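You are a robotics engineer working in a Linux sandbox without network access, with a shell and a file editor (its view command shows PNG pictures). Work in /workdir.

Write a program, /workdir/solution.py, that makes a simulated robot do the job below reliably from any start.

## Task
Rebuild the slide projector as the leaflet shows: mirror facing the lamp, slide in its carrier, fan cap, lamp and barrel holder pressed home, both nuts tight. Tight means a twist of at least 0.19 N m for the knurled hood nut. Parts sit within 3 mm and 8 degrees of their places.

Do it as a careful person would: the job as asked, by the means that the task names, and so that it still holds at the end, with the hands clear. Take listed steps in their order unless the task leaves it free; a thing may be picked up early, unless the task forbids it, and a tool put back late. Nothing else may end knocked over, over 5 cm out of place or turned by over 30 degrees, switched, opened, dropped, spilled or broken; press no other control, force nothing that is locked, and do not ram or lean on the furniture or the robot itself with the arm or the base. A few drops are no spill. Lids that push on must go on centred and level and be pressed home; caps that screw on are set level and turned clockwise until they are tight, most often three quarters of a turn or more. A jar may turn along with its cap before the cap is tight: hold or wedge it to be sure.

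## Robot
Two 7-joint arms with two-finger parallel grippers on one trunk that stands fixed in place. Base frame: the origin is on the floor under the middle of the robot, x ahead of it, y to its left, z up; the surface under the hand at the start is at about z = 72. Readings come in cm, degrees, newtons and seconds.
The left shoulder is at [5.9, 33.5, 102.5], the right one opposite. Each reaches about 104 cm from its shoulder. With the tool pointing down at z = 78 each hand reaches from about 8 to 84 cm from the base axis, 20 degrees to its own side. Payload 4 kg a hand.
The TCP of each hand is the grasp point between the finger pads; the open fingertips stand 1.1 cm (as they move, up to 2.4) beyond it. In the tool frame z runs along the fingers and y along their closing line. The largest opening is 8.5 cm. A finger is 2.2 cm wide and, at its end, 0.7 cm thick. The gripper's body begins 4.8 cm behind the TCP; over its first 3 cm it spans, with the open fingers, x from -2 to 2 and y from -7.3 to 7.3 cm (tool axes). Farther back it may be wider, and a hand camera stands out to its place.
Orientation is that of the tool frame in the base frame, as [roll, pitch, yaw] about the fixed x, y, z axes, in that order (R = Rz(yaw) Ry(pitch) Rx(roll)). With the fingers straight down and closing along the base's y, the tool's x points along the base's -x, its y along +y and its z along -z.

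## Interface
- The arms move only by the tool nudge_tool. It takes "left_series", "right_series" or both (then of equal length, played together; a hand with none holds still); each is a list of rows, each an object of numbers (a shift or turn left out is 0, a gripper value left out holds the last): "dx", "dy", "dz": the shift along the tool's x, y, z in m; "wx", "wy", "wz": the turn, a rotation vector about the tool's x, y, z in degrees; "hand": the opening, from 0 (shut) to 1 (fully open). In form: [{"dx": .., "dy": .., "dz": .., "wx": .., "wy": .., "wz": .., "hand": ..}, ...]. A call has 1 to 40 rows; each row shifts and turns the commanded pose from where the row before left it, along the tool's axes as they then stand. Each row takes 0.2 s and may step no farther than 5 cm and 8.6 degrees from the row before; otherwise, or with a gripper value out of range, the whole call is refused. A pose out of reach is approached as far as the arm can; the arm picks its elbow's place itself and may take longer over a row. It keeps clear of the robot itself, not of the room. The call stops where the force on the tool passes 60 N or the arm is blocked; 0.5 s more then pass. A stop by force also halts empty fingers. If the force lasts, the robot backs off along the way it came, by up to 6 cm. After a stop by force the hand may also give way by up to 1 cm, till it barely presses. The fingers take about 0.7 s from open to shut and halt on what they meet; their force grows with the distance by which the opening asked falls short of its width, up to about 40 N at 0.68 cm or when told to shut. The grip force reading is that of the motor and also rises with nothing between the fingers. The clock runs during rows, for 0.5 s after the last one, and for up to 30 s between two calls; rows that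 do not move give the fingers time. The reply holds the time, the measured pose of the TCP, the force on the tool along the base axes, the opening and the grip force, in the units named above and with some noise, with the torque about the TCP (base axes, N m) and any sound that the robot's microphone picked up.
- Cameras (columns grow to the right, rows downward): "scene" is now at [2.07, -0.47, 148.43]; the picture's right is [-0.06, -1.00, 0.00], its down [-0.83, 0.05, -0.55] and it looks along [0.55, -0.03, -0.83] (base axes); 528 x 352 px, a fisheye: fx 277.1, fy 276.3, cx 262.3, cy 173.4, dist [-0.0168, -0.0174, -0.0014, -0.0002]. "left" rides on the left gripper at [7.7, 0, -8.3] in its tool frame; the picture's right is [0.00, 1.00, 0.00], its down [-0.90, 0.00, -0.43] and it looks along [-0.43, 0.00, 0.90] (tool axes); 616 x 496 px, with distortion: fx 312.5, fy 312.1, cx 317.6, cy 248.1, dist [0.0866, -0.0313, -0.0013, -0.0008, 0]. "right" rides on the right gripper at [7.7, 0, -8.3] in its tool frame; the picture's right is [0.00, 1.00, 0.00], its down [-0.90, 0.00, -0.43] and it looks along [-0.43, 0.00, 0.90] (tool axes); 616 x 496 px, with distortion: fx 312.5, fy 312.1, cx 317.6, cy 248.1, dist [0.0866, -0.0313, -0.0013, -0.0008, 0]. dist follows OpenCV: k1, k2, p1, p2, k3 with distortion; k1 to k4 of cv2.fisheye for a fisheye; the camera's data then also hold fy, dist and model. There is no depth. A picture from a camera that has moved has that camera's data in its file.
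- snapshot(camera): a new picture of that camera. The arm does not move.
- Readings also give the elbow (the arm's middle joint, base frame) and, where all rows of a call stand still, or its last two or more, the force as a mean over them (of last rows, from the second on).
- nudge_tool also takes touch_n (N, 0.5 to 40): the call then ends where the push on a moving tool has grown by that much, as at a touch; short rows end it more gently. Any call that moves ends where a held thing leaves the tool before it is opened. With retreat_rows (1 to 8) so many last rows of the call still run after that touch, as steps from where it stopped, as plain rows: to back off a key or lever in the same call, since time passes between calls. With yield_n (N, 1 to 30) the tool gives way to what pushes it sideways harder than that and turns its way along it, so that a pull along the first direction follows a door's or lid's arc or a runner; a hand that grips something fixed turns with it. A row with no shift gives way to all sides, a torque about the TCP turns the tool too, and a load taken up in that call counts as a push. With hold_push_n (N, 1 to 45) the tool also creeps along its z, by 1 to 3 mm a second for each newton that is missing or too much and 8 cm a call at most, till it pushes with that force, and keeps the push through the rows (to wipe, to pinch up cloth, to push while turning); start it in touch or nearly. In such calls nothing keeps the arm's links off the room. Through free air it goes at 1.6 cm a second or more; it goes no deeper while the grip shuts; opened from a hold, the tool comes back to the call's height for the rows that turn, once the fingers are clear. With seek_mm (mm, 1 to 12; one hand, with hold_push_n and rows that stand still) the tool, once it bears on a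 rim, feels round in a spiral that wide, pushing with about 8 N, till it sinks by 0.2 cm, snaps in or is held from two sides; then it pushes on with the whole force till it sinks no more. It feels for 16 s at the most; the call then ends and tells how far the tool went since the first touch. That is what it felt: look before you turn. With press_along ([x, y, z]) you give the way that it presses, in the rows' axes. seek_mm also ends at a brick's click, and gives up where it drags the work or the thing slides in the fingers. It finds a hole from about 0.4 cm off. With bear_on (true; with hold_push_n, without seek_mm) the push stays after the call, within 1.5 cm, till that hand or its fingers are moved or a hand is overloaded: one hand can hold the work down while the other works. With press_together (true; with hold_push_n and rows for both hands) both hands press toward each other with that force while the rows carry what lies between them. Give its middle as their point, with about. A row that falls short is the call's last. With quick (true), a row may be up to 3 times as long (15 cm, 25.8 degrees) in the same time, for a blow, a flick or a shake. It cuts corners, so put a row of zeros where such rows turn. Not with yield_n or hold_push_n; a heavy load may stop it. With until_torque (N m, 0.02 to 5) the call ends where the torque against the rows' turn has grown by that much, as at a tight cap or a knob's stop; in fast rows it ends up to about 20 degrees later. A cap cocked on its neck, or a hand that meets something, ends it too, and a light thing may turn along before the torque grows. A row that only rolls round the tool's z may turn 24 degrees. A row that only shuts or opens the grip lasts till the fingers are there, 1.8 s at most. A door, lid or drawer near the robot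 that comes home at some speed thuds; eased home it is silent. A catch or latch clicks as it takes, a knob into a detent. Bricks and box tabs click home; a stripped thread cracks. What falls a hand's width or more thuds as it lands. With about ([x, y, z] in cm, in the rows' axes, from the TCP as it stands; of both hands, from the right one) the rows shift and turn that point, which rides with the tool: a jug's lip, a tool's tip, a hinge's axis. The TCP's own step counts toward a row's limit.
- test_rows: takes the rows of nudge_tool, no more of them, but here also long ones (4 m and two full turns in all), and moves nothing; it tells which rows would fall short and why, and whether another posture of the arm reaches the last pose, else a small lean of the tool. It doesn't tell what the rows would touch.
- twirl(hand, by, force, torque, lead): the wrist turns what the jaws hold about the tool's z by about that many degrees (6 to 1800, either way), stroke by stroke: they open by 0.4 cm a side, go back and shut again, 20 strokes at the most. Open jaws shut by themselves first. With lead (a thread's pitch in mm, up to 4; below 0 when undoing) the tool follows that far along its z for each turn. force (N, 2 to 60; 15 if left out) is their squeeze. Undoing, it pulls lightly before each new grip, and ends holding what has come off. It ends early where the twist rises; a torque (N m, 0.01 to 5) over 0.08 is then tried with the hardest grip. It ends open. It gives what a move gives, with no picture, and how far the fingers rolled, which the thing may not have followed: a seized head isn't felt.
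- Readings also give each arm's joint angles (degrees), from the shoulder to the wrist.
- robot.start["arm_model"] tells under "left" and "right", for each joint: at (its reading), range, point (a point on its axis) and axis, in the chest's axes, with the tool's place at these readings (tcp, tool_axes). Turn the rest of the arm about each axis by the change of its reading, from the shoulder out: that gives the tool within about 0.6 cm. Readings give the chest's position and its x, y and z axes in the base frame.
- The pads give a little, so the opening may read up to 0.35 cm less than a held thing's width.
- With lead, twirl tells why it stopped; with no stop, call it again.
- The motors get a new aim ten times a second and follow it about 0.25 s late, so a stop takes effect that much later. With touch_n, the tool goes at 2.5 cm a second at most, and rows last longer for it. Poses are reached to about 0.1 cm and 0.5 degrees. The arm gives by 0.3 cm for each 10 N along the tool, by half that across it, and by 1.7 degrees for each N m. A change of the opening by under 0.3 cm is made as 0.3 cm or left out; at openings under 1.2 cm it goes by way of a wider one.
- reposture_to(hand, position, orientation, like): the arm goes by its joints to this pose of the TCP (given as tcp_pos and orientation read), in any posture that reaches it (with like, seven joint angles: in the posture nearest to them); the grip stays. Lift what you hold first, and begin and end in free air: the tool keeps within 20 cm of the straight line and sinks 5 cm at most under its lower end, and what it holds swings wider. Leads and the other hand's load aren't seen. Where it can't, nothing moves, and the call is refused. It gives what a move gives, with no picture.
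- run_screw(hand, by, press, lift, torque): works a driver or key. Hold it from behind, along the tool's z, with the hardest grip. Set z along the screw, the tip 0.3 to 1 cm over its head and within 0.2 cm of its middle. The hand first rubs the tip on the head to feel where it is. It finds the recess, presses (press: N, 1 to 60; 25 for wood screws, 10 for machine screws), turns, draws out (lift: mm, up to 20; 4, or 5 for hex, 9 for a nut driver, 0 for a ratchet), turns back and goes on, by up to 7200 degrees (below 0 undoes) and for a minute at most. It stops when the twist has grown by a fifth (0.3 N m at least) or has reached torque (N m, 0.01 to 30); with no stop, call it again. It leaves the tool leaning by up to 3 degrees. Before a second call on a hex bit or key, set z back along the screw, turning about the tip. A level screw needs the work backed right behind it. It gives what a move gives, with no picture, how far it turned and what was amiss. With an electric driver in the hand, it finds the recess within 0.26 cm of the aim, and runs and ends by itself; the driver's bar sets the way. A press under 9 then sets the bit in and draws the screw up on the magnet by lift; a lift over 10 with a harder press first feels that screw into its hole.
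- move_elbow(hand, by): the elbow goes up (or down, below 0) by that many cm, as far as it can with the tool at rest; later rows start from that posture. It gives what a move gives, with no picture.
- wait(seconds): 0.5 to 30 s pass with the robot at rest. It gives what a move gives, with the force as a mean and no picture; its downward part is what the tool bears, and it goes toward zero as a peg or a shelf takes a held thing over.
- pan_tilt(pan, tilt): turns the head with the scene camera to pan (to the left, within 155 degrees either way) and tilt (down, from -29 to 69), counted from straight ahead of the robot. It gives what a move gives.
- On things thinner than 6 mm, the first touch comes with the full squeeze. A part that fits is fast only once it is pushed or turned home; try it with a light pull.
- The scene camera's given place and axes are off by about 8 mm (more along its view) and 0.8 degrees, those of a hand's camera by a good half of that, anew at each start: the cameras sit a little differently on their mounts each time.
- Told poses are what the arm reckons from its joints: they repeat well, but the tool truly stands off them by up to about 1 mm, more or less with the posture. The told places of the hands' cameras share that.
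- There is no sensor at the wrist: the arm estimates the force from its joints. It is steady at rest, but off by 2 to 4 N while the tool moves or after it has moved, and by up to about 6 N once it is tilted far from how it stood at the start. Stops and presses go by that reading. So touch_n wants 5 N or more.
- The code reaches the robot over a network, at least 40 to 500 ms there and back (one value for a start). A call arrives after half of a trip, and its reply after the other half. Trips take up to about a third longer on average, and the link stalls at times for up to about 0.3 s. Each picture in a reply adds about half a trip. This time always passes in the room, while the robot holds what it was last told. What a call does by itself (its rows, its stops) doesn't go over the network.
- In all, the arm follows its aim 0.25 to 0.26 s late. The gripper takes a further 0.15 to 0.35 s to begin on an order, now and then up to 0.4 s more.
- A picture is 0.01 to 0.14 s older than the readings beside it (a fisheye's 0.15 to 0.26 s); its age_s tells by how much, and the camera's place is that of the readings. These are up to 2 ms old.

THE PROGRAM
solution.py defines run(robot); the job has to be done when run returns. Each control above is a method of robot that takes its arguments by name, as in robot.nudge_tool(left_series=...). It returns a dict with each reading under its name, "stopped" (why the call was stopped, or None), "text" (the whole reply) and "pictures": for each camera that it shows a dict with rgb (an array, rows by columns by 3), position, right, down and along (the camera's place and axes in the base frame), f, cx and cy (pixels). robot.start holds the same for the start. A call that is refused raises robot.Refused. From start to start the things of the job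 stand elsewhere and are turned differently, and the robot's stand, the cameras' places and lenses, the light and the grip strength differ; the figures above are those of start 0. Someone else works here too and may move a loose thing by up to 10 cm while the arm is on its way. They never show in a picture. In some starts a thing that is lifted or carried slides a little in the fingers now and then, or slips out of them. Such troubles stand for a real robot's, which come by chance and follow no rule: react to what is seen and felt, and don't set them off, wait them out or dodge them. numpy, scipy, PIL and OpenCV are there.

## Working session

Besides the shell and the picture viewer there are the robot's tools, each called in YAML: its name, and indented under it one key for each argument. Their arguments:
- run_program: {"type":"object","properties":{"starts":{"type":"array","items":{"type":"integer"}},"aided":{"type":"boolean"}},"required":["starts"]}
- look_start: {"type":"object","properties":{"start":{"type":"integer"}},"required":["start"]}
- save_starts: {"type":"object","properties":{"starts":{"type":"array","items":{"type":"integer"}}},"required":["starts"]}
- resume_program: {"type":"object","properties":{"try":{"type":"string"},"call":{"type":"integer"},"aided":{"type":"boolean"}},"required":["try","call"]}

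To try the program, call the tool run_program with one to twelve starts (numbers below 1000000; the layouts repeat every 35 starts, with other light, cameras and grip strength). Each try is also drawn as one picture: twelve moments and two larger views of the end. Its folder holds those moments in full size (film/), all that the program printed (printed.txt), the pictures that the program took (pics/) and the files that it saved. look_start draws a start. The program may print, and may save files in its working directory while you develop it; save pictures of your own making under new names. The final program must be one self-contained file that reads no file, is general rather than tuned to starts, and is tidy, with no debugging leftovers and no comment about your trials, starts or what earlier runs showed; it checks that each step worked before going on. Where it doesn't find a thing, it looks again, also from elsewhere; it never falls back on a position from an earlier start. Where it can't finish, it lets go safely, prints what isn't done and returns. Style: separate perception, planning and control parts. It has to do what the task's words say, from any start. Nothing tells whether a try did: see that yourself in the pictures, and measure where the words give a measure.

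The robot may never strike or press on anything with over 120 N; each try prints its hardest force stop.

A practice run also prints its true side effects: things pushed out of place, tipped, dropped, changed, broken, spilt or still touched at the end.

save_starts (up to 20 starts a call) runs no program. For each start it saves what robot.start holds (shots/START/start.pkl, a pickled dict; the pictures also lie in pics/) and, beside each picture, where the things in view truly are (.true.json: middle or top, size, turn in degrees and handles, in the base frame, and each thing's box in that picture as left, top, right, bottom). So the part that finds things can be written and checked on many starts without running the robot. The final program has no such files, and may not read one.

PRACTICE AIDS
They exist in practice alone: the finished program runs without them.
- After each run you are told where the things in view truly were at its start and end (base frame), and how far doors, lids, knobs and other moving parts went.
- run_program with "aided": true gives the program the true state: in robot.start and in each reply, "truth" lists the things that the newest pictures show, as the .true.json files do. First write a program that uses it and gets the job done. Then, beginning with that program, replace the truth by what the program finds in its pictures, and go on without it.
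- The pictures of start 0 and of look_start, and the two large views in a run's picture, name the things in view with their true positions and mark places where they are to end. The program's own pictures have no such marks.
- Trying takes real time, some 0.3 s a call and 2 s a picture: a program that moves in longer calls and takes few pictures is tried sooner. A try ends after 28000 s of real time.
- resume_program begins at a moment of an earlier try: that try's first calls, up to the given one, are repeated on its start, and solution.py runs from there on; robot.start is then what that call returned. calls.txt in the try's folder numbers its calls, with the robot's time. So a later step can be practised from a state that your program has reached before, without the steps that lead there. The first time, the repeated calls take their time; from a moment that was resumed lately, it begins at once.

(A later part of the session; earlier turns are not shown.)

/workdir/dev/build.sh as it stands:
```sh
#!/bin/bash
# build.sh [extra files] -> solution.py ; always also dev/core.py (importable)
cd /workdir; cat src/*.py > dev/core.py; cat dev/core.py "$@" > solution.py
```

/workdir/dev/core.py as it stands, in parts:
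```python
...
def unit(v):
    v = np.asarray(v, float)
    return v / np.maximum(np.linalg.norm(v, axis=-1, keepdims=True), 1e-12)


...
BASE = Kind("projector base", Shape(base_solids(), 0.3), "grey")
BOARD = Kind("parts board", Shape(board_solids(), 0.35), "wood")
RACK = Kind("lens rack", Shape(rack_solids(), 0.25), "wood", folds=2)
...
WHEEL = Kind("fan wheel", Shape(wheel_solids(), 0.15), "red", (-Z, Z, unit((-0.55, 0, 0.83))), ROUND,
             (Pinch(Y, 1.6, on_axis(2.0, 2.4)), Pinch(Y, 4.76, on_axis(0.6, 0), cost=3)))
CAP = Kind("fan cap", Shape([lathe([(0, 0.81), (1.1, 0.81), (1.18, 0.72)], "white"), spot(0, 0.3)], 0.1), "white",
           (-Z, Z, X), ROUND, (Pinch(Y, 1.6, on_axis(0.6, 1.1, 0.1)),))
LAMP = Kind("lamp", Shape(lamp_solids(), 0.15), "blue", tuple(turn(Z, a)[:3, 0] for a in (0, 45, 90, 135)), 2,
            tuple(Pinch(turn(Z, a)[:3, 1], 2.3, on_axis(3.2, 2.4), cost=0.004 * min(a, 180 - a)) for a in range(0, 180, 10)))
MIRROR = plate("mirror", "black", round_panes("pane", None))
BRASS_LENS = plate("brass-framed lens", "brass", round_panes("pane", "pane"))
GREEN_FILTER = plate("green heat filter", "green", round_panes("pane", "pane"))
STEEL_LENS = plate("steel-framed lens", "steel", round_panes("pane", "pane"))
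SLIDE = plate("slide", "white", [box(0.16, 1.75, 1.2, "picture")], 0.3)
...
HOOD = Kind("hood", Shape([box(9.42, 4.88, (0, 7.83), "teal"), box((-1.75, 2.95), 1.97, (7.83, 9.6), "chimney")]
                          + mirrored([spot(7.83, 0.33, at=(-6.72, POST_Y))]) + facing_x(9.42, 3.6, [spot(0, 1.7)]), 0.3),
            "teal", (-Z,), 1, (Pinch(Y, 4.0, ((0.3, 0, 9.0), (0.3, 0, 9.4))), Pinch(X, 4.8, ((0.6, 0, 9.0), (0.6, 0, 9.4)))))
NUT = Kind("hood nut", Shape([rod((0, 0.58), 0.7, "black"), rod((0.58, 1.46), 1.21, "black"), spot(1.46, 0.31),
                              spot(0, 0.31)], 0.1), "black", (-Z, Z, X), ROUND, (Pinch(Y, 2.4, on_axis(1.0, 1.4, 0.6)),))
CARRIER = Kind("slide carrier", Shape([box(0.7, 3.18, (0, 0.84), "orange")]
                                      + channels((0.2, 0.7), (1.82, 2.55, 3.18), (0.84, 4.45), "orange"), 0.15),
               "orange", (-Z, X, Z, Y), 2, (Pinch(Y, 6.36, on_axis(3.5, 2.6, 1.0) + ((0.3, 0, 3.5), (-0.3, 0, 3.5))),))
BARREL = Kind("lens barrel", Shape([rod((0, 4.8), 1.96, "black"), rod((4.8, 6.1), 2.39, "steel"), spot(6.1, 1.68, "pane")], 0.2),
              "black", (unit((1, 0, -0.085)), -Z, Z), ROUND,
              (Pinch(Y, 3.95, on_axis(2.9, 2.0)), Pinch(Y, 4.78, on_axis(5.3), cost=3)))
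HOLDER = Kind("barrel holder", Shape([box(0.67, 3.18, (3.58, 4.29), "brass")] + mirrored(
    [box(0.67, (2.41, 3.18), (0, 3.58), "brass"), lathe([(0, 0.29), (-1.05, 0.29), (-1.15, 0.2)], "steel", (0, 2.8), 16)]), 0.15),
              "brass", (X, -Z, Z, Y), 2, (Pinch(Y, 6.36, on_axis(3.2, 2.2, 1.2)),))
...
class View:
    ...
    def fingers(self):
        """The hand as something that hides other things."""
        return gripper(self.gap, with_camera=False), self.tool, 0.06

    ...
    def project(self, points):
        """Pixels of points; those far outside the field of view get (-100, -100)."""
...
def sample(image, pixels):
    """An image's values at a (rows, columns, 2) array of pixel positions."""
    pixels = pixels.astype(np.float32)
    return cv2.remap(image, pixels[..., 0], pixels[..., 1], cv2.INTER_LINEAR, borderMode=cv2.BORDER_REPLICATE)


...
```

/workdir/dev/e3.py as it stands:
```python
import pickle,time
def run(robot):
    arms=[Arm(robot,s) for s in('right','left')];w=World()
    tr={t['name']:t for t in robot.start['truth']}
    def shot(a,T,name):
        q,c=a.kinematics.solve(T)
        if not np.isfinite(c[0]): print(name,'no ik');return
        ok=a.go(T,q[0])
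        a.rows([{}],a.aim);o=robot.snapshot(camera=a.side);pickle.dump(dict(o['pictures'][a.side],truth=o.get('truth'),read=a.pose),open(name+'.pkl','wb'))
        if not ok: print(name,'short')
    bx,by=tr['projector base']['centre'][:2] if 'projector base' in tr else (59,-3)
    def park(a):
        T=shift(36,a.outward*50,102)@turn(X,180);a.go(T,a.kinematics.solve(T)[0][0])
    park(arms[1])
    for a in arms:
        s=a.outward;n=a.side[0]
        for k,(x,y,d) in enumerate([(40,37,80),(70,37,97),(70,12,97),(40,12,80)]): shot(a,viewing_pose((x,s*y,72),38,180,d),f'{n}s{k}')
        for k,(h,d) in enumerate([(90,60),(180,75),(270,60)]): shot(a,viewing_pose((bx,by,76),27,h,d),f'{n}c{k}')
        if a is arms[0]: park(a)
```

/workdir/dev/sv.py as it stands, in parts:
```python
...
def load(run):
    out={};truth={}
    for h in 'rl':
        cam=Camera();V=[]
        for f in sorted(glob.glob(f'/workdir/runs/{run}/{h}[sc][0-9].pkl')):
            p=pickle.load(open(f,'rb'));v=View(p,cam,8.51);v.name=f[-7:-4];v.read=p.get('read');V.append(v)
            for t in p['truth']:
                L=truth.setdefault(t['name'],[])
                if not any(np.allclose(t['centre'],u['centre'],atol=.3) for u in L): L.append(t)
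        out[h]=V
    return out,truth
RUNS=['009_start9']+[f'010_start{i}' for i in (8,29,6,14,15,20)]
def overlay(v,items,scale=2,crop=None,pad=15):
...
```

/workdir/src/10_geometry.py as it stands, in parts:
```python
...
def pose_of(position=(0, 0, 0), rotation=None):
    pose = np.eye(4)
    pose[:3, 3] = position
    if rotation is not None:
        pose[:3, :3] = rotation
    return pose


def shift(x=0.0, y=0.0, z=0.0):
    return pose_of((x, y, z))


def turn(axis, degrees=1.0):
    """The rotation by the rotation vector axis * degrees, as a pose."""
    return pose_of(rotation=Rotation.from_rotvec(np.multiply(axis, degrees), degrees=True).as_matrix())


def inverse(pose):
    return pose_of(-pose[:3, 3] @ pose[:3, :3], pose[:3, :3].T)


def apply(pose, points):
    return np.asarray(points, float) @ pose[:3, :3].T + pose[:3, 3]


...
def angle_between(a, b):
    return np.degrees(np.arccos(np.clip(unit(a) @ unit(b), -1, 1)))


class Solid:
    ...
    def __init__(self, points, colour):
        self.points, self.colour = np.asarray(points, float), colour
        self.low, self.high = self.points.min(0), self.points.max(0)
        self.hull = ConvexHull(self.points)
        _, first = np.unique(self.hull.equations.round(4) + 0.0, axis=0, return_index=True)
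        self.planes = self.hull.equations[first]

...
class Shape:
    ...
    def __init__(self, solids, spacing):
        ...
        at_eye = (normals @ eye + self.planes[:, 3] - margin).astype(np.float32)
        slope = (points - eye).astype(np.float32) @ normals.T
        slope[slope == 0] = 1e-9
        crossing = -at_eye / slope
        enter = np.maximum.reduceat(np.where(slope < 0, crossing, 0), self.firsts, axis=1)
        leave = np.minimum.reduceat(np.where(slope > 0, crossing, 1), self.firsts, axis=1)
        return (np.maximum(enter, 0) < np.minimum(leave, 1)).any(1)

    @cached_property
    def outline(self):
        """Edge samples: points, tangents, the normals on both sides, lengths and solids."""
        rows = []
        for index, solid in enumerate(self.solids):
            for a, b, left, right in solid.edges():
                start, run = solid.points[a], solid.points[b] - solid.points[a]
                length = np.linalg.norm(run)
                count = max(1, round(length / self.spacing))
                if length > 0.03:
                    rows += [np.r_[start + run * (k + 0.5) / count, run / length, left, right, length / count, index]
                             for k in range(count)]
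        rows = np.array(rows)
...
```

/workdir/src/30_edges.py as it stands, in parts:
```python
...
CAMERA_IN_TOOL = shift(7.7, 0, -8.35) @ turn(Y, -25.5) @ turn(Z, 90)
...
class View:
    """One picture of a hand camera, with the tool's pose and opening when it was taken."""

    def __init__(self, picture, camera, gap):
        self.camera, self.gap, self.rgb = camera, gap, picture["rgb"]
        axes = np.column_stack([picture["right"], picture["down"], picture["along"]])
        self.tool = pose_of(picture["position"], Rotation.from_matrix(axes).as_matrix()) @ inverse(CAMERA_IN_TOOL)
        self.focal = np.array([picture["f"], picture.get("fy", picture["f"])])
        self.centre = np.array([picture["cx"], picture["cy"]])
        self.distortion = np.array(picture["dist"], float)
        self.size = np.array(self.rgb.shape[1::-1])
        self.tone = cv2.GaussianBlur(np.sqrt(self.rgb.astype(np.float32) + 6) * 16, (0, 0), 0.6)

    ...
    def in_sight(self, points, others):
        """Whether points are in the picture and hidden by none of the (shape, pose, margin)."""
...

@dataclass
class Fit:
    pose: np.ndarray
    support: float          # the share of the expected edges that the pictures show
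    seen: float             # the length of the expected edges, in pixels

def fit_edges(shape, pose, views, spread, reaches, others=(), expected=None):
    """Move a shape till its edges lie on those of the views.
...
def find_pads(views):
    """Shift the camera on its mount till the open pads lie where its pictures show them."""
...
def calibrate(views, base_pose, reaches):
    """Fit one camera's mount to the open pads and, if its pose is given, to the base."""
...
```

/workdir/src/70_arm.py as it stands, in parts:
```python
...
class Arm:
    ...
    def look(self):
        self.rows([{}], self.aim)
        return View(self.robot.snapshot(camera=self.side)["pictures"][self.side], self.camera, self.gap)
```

View /workdir/dev/m.png

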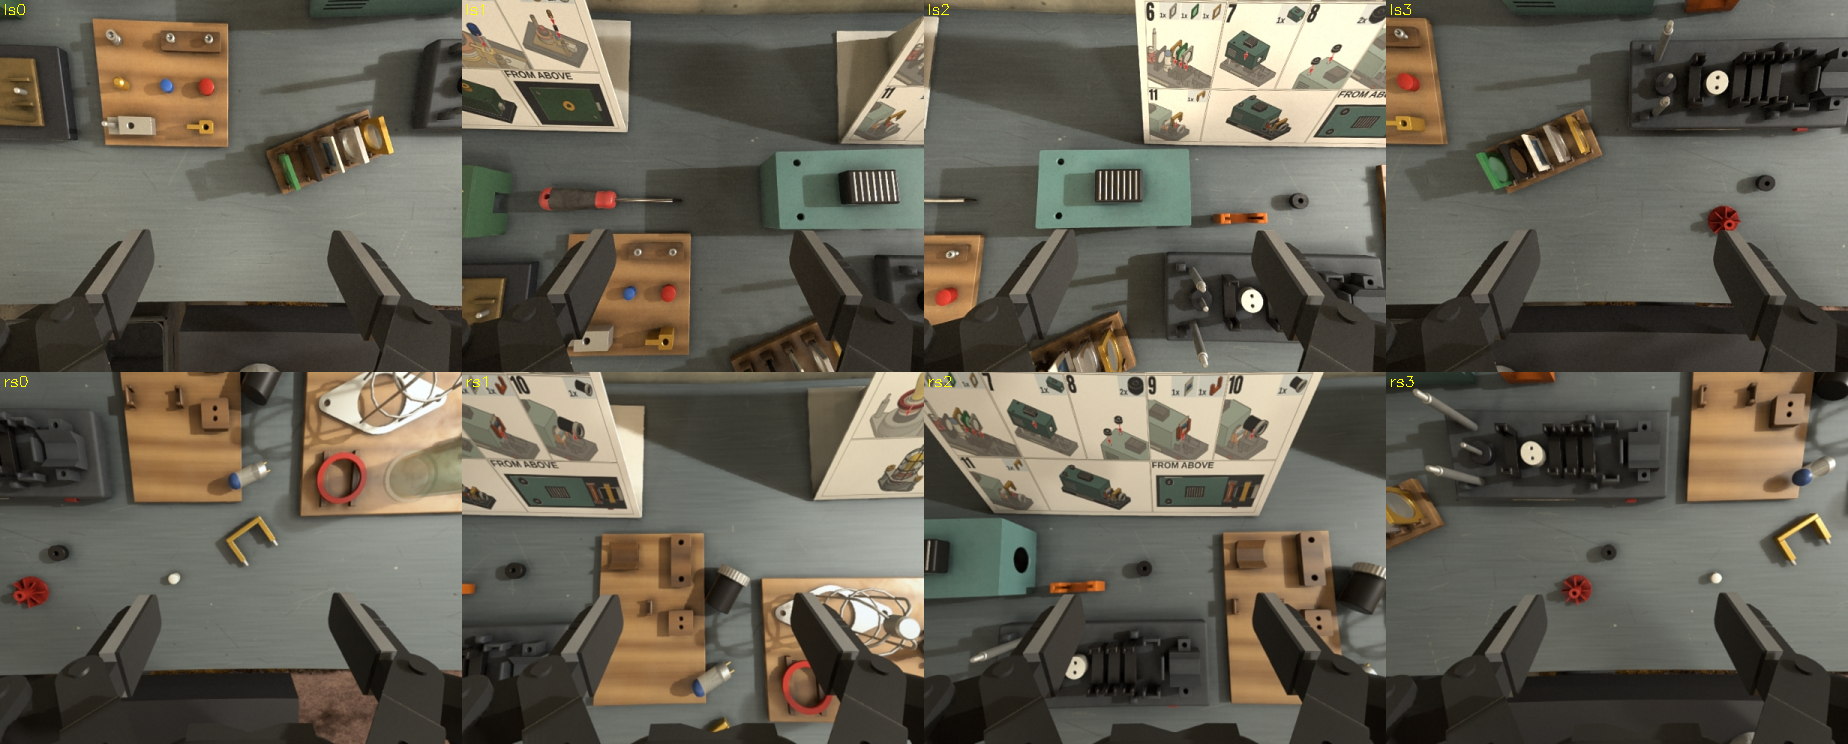

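```bash
cd /workdir && python3 - <<'E'
import re
p='src/30_edges.py';s=open(p).read()
s=s.replace('''    def __init__(self, picture, camera, gap):
        self.camera, self.gap, self.rgb = camera, gap, picture["rgb"]
        axes = np.column_stack([picture["right"], picture["down"], picture["along"]])
        self.tool = pose_of(picture["position"], Rotation.from_matrix(axes).as_matrix()) @ inverse(CAMERA_IN_TOOL)
''','''    def __init__(self, picture, camera, tool, gap):
        self.camera, self.tool, self.gap, self.rgb = camera, tool, gap, picture["rgb"]
''').replace('\n\n\n\n@dataclass','\n\n\n@dataclass')
open(p,'w').write(s)
p='src/70_arm.py';s=open(p).read()
s=s.replace('self.camera, self.gap)','self.camera, self.pose, self.gap)')
open(p,'w').write(s)
p='src/10_geometry.py';s=open(p).read()
s=s.replace('\n\n\n    @cached_property\n    def cloud','\n\n    @cached_property\n    def cloud')
open(p,'w').write(s)
p='dev/sv.py';s=open(p).read()
s=s.replace("v=View(p,cam,8.51)","v=View(p,cam,p['read'],8.51)").replace("['009_start9']+[","[")
open(p,'w').write(s)
E
dev/build.sh dev/e3.py; cat > dev/gt.py <<'E'
# ground-truth poses for the survey sets (truth seeds + edge fits) -> dev/gt.pkl
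from sv import *
KINDS={'projector base':BASE,'lens rack':RACK,'fan wheel':WHEEL,'fan cap':CAP,'projector lamp':LAMP,'lamp mirror':MIRROR,'brass-framed lens':BRASS_LENS,'green heat filter':GREEN_FILTER,'steel-framed lens':STEEL_LENS,'colour slide':SLIDE,'lamp hood':HOOD,'knurled hood nut':NUT,'slide carrier':CARRIER,'lens barrel':BARREL,'barrel holder':HOLDER,'parts board':BOARD}
def down_to(d):
    ax=np.cross(d,-Z);n=np.linalg.norm(ax)
    return turn(X,0 if d[2]<0 else 180) if n<1e-6 else turn(ax/n,angle_between(d,-Z))
if __name__=='__main__':
  out={}
  for run in sys.argv[1:] or RUNS:
    V,tr=load(run);print(run,[k for k in tr if k not in KINDS])
    t=tr['projector base'][0];B=shift(t['centre'][0]+.15,t['centre'][1],72)@turn(Z,t['yaw'])
    for h in 'rl':
        find_pads(V[h]);B=calibrate([v for v in V[h] if v.name[1]=='c'],B,(6,4,3,2,2))
    views=V['r']+V['l'];G=[(BASE,B)]
    for n,L in tr.items():
        k=KINDS.get(n)
        if k in(None,BASE): continue
        for t in L:
            c=np.array(t['centre']);near=sorted([v for v in views if v.in_sight(c[None],[v.fingers])[0]],key=lambda v:np.linalg.norm(v.eye-c))[:4]
            if t['tilt'] in(0,180) and k is not BARREL: H=[turn(Z,t['yaw']+a)@turn(X,t['tilt']) for a in (0,180)]
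            else: H=[turn(Z,a)@down_to(k.downs[k is CARRIER]) for a in range(0,360,20)]
            F=[fit_edges(k.shape,shift(*c)@R@shift(*-k.shape.middle),near,(.3,.3,.3,10,10,10),(6,4,3,2)) for R in H]
            f=max(F,key=lambda f:f.support);G.append((k,f.pose))
            print('  %-20s %.2f'%(n,f.support),(apply(f.pose,k.shape.middle)-c).round(2))
    out[run]=dict(things=[(k.name,T) for k,T in G],mount={h:V[h][0].camera.mount for h in 'rl'})
  old=pickle.load(open('gt.pkl','rb')) if os.path.exists('gt.pkl') else {}
  pickle.dump({**old,**out},open('gt.pkl','wb'))
E
cd dev && time python3 gt.py 2>&1 | head -60
```

```text
010_start8 ['projector parts board', 'lock bolt', 'lock lever', 'globe gasket', 'wire guard', 'glass globe', 'post cap', 'lock cover screw']
  lamp mirror          0.69 [-0.07 -0.04  0.1 ]
  brass-framed lens    0.72 [0.01 0.02 0.1 ]
  green heat filter    0.63 [ 0.01 -0.01  0.03]
  steel-framed lens    0.60 [ 0.01  0.04 -0.05]
  fan wheel            0.71 [-0.02  0.05 -0.06]
  slide carrier        0.87 [ 0.16 -0.02  0.04]
  colour slide         0.79 [0.02 0.   0.07]
  lens barrel          0.75 [0.05 0.05 0.  ]
  lamp hood            0.65 [ 0.07 -0.01  0.04]
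  projector lamp       0.71 [ 0.01  0.12 -0.09]
  barrel holder        0.78 [ 0.09  0.04 -0.1 ]
  knurled hood nut     0.80 [-0.04  0.15  0.06]
  knurled hood nut     0.77 [0.05 0.07 0.02]
  fan cap              0.79 [ 0.03  0.03 -0.07]
  lens rack            0.54 [ 0.02 -0.   -0.09]
010_start29 ['projector parts board', 'lock bolt', 'projector leaflet', 'lock lever', 'lock cover screw']
  lamp mirror          0.66 [ 0.03  0.13 -0.03]
  brass-framed lens    0.70 [-0.    0.05 -0.08]
  green heat filter    0.55 [-0.04  0.09  0.03]
  steel-framed lens    0.60 [ 0.04 -0.02 -0.01]
  fan wheel            0.66 [-0.02  0.03 -0.06]
  slide carrier        0.83 [-0.03 -0.03 -0.  ]
  colour slide         0.66 [0.01 0.   0.02]
  lens barrel          0.80 [-0.03 -0.08  0.04]
  lamp hood            0.72 [ 0.01  0.04 -0.08]
  fan cap              0.66 [ 0.02 -0.08  0.07]
  projector lamp       0.80 [ 0.05  0.01 -0.02]
  barrel holder        0.71 [-0.   -0.03  0.04]
  knurled hood nut     0.79 [-0.   -0.03  0.02]
  knurled hood nut     0.82 [ 0.04 -0.    0.02]
  lens rack            0.54 [ 0.    0.01 -0.09]
010_start6 ['projector parts board', 'projector leaflet', 'lock bolt', 'globe gasket', 'lock lever', 'relock plunger', 'glass globe', 'post cap']
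  lamp mirror          0.66 [-0.03  0.13 -0.01]
  brass-framed lens    0.75 [ 0.04 -0.03 -0.01]
  green heat filter    0.62 [-0.04  0.05 -0.05]
  steel-framed lens    0.67 [ 0.04 -0.04 -0.02]
  fan wheel            0.70 [ 0.03  0.01 -0.09]
  slide carrier        0.79 [ 0.01 -0.04 -0.04]
  colour slide         0.63 [-0.04 -0.05 -0.  ]
  lens barrel          0.68 [-0.01  0.03 -0.04]
  lamp hood            0.73 [-0.01 -0.05 -0.03]
  projector lamp       0.75 [-0.07 -0.02  0.05]
  barrel holder        0.73 [-0.07 -0.22 -0.  ]
  lens rack            0.58 [-0.03 -0.07 -0.01]
  fan cap              0.69 [-0.04 -0.05 -0.03]
  knurled hood nut     0.66 [ 0.   -0.08 -0.04]
  knurled hood nut     0.80 [ 0.05 -0.08 -0.1 ]
010_start14 ['projector parts board', 'projector leaflet', 'lock bolt', 'lock lever', 'lock cover screw', 'glass globe']
  lamp mirror          0.65 [-0.09  0.04  0.02]
  brass-framed lens    0.75 [ 0.03 -0.13  0.09]
  green heat filter    0.61 [-0.03  0.02  0.04]
  steel-framed lens    0.68 [-0.03 -0.03  0.02]
  fan wheel            0.59 [-0.    0.03 -0.02]
  slide carrier        0.61 [ 0.01 -0.09  0.22]
  colour slide         0.62 [-0.   -0.06  0.02]
  lens barrel          0.63 [0.13 0.11 0.07]
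  lamp hood            0.71 [-0.08 -0.05  0.07]
  fan cap              0.67 [-0.08  0.01 -0.01]
  projector lamp       0.70 [ 0.03  0.04 -0.12]
real	0m20.657s
user	0m25.397s
sys	0m1.221s
```

```bash
cd /workdir/dev && sed -i "s/'parts board':BOARD/'projector parts board':BOARD/" gt.py && python3 - <<'E'
s=open('gt.py').read()
s=s.replace("H=[turn(Z,t['yaw']+a)@turn(X,t['tilt']) for a in (0,180)]","H=[turn(Z,t['yaw']+a)@turn(X,t['tilt']) for a in ((0,90,180,270) if k is BOARD else (0,180))]")
s=s.replace("print('  %-20s %.2f'%(n,f.support),","if f.support<.55 or k is BOARD: print('  %-20s %.2f'%(n,f.support),")
open('gt.py','w').write(s)
E
python3 gt.py; python3 - <<'E'
from sv import *
for r in RUNS:
    V,tr=load(r);print(tr.get('projector leaflet'),tr['projector base'][0]['centre'])
E
cat > cs.py <<'E'
from gt import *
import matplotlib
E
python3 -c "import matplotlib; print(matplotlib.__version__)"
```

```text
010_start8 ['lock bolt', 'lock lever', 'globe gasket', 'wire guard', 'glass globe', 'post cap', 'lock cover screw']
  projector parts board 0.73 [ 0.06  0.04 -0.05]
  lens rack            0.54 [ 0.02 -0.   -0.09]
010_start29 ['lock bolt', 'projector leaflet', 'lock lever', 'lock cover screw']
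  green heat filter    0.55 [-0.04  0.09  0.03]
  projector parts board 0.74 [ 0.05 -0.05 -0.03]
  lens rack            0.54 [ 0.    0.01 -0.09]
010_start6 ['projector leaflet', 'lock bolt', 'globe gasket', 'lock lever', 'relock plunger', 'glass globe', 'post cap']
  projector parts board 0.76 [ 0.01 -0.11 -0.12]
010_start14 ['projector leaflet', 'lock bolt', 'lock lever', 'lock cover screw', 'glass globe']
  projector parts board 0.74 [ 0.1  0.  -0.1]
010_start15 ['projector leaflet', 'lock bolt', 'globe gasket', 'wire guard', 'glass globe', 'lock lever', 'post cap', 'lock cover screw']
  projector parts board 0.71 [-0.01 -0.01 -0.12]
  lens rack            0.53 [ 0.09  0.06 -0.08]
010_start20 ['lock bolt', 'lock lever', 'globe gasket', 'wire guard', 'projector leaflet', 'glass globe', 'post cap', 'lock cover screw']
  projector parts board 0.76 [ 0.06 -0.01 -0.14]
None [54.3, -3.3, 77.9]
[{'name': 'projector leaflet', 'centre': [88.4, -16.0, 85.3], 'size': [42.0, 19.3, 26.5], 'yaw': -90.0, 'tilt': 0, 'foot_top_z': [72.0, 98.5]}] [54.3, -13.2, 77.9]
[{'name': 'projector leaflet', 'centre': [97.5, -9.6, 85.3], 'size': [42.0, 19.3, 26.5], 'yaw': -91.0, 'tilt': 0, 'foot_top_z': [72.0, 98.5]}] [64.3, -8.2, 77.9]
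[{'name': 'projector leaflet', 'centre': [82.8, -10.3, 85.3], 'size': [42.0, 19.3, 26.5], 'yaw': -90.0, 'tilt': 0, 'foot_top_z': [72.0, 98.5]}] [54.3, -8.2, 77.9]
[{'name': 'projector leaflet', 'centre': [87.3, -12.3, 85.3], 'size': [42.0, 19.3, 26.5], 'yaw': -91.0, 'tilt': 0, 'foot_top_z': [72.0, 98.5]}] [54.3, -3.3, 77.9]
[{'name': 'projector leaflet', 'centre': [86.3, -6.2, 85.3], 'size': [42.0, 19.3, 26.5], 'yaw': -91.0, 'tilt': 0, 'foot_top_z': [72.0, 98.5]}] [54.3, -3.2, 77.9]Traceback (most recent call last):
  File "<string>", line 1, in <module>
    import matplotlib; print(matplotlib.__version__)
    ^^^^^^^^^^^^^^^^^
ModuleNotFoundError: No module named 'matplotlib'
```

```bash
cd /workdir/dev && cat > cs.py <<'E'
from gt import *
BY={k.name:k for k in KINDS.values()}
GT=pickle.load(open('gt.pkl','rb'))
def loaded(run):
    V,tr=load(run)
    for h in 'rl':
        if V[h]: V[h][0].camera.mount=GT[run]['mount'][h]
    return V,tr,[(BY[n],T) for n,T in GT[run]['things']]
if __name__=='__main__':
  D=[]
  for run in GT:
    V,tr,G=loaded(run);B=G[0][1]
    for h in 'rl':
        rows=[]
        for v in V[h]:
            rgb=cv2.GaussianBlur(v.rgb,(0,0),.8)
            occ=[(k.shape,T,0.0) for k,T in G]+[(v.fingers[0],v.tool,.3)]
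            for k,T in G:
                p,n,c=k.shape.skin;i=np.random.default_rng(0).permutation(len(p))[:700];p,n,c=apply(T,p[i]),n[i]@T[:3,:3].T,c[i]
                ok=(unit(v.eye-p)*n).sum(1)>.25;p,n,c=p[ok],n[ok],c[ok]
                ok=v.in_sight(p+.03*n,occ);p,c=p[ok],c[ok]
                if len(p): rows+=[(k.name,cc,x) for cc,x in zip(c,sample(rgb,v.project(p)[None])[0])]
            g=np.array(list(product(np.arange(30,80,1.3),np.arange(B[1,3]-40,B[1,3]+40,1.3),[72.02])))
            g=g[g[:,0]<B[0,3]+18];g=g[v.in_sight(g,[(s,T,.3) for s,T,_ in occ])]
            if len(g): rows+=[('table','table',x) for x in sample(rgb,v.project(g)[None])[0]]
        tab=np.array([x for n,c,x in rows if c=='table'],float);print(run,h,np.median(tab,0),np.percentile(tab[:,1],[2,10,90,98]))
        D+=[(run,h,n,c,x,np.median(tab,0)) for n,c,x in rows]
  pickle.dump(D,open('cs.pkl','wb'))
E
python3 cs.py; cat > cs2.py <<'E'
import pickle,numpy as np,cv2
np.set_printoptions(suppress=True,linewidth=170,precision=2)
D=pickle.load(open('cs.pkl','rb'))
n=np.array([d[2]+':'+d[3] for d in D]);x=np.array([d[4] for d in D],float);t=np.array([d[5] for d in D])
l=np.log(x/t+.08);F=np.c_[l.max(1),l[:,0]-l[:,1],l[:,2]-l[:,1]]
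ims=[]
for k in sorted(set(n)):
    f=F[n==k]
    if len(f)<150: continue
    q=np.percentile(f,[10,50,90],axis=0);print('%-28s %6d'%(k,len(f)),q[:,0],q[:,1],q[:,2])
E
python3 cs2.py
```

```text
010_start8 r [102.  97.  86.] [ 49.   69.  127.1 142. ]
010_start8 l [108. 112. 104.] [ 47.  68. 141. 159.]
010_start29 r [121. 120. 110.] [ 59.  89. 147. 168.]
010_start29 l [116. 114. 104.] [ 52.  74. 140. 161.]
010_start6 r [121. 122. 111.] [ 60.  93. 147. 164.]
010_start6 l [109. 115. 106.] [ 42.  76. 143. 157.]
010_start14 r [109. 106.  95.] [ 53.    84.   132.   149.92]
010_start14 l [131. 127. 111.] [ 56.  82. 156. 174.]
010_start15 r [89. 89. 79.] [ 45.  59. 117. 134.]
010_start15 l [121. 123. 112.] [ 56.    76.   156.   176.26]
010_start20 r [100. 103.  95.] [ 54.  73. 129. 145.]
010_start20 l [115.  118.  109.5] [ 53.  76. 150. 171.]
barrel holder:brass            4606 [-0.39  0.3   0.82] [0.07 0.25 0.38] [-0.99 -0.63 -0.16]
barrel holder:steel             434 [-0.13  0.21  0.56] [0.04 0.09 0.18] [-0.23 -0.06 -0.01]
brass-framed lens:brass        5653 [-0.14  0.32  0.54] [0.22 0.29 0.37] [-0.87 -0.72 -0.46]
brass-framed lens:pane         4403 [0.07 0.26 0.42] [0.05 0.1  0.26] [-0.53 -0.1  -0.03]
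fan cap:white                  4540 [-0.16  0.68  0.88] [0.   0.05 0.1 ] [-0.12 -0.04  0.05]
fan wheel:hole                  285 [-0.77 -0.1   0.34] [1.08 1.33 1.59] [-0.28 -0.18 -0.09]
fan wheel:red                 10710 [-0.52  0.03  0.43] [0.73 1.17 1.39] [-0.31 -0.19 -0.08]
green heat filter:green        1804 [-1.05 -0.15  0.21] [-0.52 -0.38 -0.02] [-0.59 -0.47 -0.39]
green heat filter:pane         1327 [-0.58 -0.09  0.11] [-0.39 -0.3  -0.2 ] [-0.52 -0.3  -0.23]
hood nut:black                18119 [-1.13 -0.6   0.07] [0.03 0.09 0.2 ] [-0.18 -0.05  0.  ]
hood nut:hole                   751 [-2.13 -1.54 -0.58] [0.06 0.11 0.2 ] [-0.17 -0.08 -0.01]
hood:chimney                    155 [-1.3  -0.76  0.19] [-0.13  0.03  0.1 ] [-0.15 -0.07 -0.02]
hood:teal                      4825 [-0.52  0.12  0.35] [-0.23 -0.18 -0.11] [-0.11 -0.04 -0.01]
lamp:blue                      1682 [-0.68 -0.09  0.54] [-0.21 -0.1   0.01] [0.1  0.27 0.41]
lamp:brass                      278 [0.02 0.33 0.56] [0.09 0.16 0.24] [-0.5  -0.3  -0.13]
lamp:glass                     4094 [0.16 0.41 0.58] [0.05 0.07 0.09] [-0.11 -0.07 -0.03]
lamp:steel                     1776 [-0.26  0.33  0.8 ] [0.02 0.07 0.12] [-0.14 -0.06  0.02]
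lens barrel:black              5365 [-1.41 -0.76 -0.  ] [0.05 0.1  0.17] [-0.18 -0.08 -0.01]
lens barrel:steel              1854 [-0.35  0.33  0.81] [0.03 0.07 0.11] [-0.12 -0.05  0.04]
lens rack:wood                 4245 [-0.76 -0.21  0.26] [0.23 0.3  0.35] [-0.46 -0.34 -0.22]
mirror:black                   2541 [-1.33 -1.   -0.56] [0.09 0.21 0.32] [-0.46 -0.29 -0.07]
mirror:pane                     546 [-0.85 -0.23 -0.13] [0.14 0.33 0.37] [-0.48 -0.4  -0.16]
parts board:wood               8971 [-0.31  0.57  0.83] [0.07 0.25 0.34] [-0.4  -0.25 -0.02]
projector base:black           2647 [-1.61 -0.85 -0.36] [0.06 0.09 0.14] [-0.13 -0.05  0.  ]
projector base:grey            8272 [-1.22 -0.44 -0.13] [0.02 0.04 0.09] [-0.09  0.    0.03]
projector base:steel            413 [-0.38  0.17  0.46] [0.05 0.06 0.09] [-0.09 -0.03 -0.01]
projector base:white            170 [-0.59  0.57  0.81] [0.03 0.07 0.12] [-0.13 -0.06 -0.03]
slide carrier:orange           5666 [-0.3   0.25  0.73] [0.46 0.66 0.77] [-1.07 -0.77 -0.34]
slide:picture                  1833 [-1.2  -0.51  0.08] [-0.15 -0.01  0.08] [-0.12  0.01  0.16]
slide:white                    3521 [-0.58  0.31  0.78] [0.04 0.1  0.17] [-0.2  -0.09 -0.04]
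steel-framed lens:pane         2485 [-0.09  0.2   0.35] [0.06 0.1  0.18] [-0.19 -0.08 -0.04]
steel-framed lens:steel        3644 [-0.28  0.22  0.52] [0.07 0.1  0.19] [-0.19 -0.08 -0.04]
table:table                   44962 [-0.24  0.08  0.3 ] [-0.01  0.    0.02] [-0.03 -0.    0.02]
```

```bash
cd /workdir/dev && python3 - <<'E'
import json,glob,numpy as np
from collections import defaultdict
R=defaultdict(dict)
for s in range(35):
    T={}
    for f in glob.glob(f'../shots/{s}/pics/*.true.json'):
        for t in json.load(open(f))['things']: T[t['name']]=t
    b=np.array(T['projector base']['centre'])
    for n,t in T.items(): R[n][s]=(np.array(t['centre'])-b)[:2].round(1).tolist()+[t['yaw']]
for n,d in R.items():
    a=np.array(list(d.values()));print(n,len(d),a.min(0),a.max(0),np.median(a,0))
print(R['projector leaflet']);print(R['projector parts board'])
E
```

```text
Traceback (most recent call last):
  File "<stdin>", line 8, in <module>
KeyError: 'projector base'
```

```bash
cd /workdir/dev && python3 - <<'E'
import json,glob,numpy as np
from collections import defaultdict
R=defaultdict(dict)
for s in range(35):
    T={}
    for f in glob.glob(f'../shots/{s}/pics/*.true.json'):
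        for t in json.load(open(f))['things']: T[t['name']]=t
    if 'projector base' not in T: print('no base',s);continue
    b=np.array(T['projector base']['centre'])
    for n,t in T.items(): R[n][s]=(np.array(t['centre'])-b)[:2].round(1).tolist()+[t['yaw']]
for n,d in R.items():
    a=np.array(list(d.values()));print(n,len(d),a.min(0),a.max(0),np.median(a,0))
print(R['projector leaflet']);print(R['projector parts board'])
E
```

```text
no base 2
no base 4
no base 5
no base 7
no base 15
no base 16
no base 18
no base 19
no base 21
no base 23
no base 27
no base 30
no base 31
no base 32
no base 33
lamp mirror 20 [ -10.6   27.4 -116. ] [  0.5  34.2 -50. ] [ -3.15  30.9  -94.5 ]
brass-framed lens 20 [ -14.1   18.1 -116. ] [  2.4  25.5 -50. ] [ -4.15  22.05 -94.5 ]
green heat filter 20 [ -11.3   30.5 -116. ] [  1.2  37.2 -50. ] [ -3.1  33.9 -94.5]
steel-framed lens 20 [ -12.9   21.2 -116. ] [  0.4  28.3 -50. ] [ -3.45  24.95 -94.5 ]
fan wheel 20 [ -20.3  -31.4 -153. ] [ 27.6   8.2 180. ] [-12.75  -8.    -4.5 ]
slide carrier 20 [ -18.3  -40.5 -172. ] [ 26.5   8.4 165. ] [  7.3  -17.15  50.5 ]
colour slide 20 [ -11.8   24.3 -116. ] [  0.2  31.1 -50. ] [ -2.85  27.9  -94.5 ]
lens barrel 20 [  -9.8  -38.4 -171. ] [ 25.5   2.3 175. ] [  4.3 -23.  -35.5]
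lamp hood 20 [  10.8   10.9 -177. ] [ 28.2  32.2 166. ] [ 14.6  28.2 -85. ]
fan cap 20 [ -18.   -37.9 -133. ] [ 17.9  14.9 180. ] [-9.5  -7.85 30.5 ]
projector lamp 20 [ -13.5  -40.6 -168. ] [ 21.8   1.2 151. ] [  9.  -20.2 -16.5]
barrel holder 20 [ -11.9  -39.7 -170. ] [ 23.9  -2.  143. ] [  9.8  -31.75 -18.5 ]
knurled hood nut 20 [ -25.1  -39.1 -175. ] [ 20.2  -0.8 167. ] [  0.45 -16.   -49.  ]
projector base 20 [  0.   0. -90.] [  0.   0. -90.] [  0.   0. -90.]
lens rack 11 [ -11.4   24.3 -116. ] [ -1.3  30.5 -66. ] [ -2.9  27.7 -90. ]
projector parts board 5 [  4.4 -27.4 -93. ] [  7.4 -25.9 -89. ] [  6.7 -26.  -90. ]
lock lever 7 [ -5.3  45.6 -90. ] [ -5.3  45.6 -90. ] [ -5.3  45.6 -90. ]
{}
{6: [7.4, -25.9, -89.0], 9: [6.7, -26.0, -90.0], 12: [6.7, -26.0, -90.0], 14: [4.4, -27.4, -93.0], 25: [6.7, -26.0, -90.0]}
```

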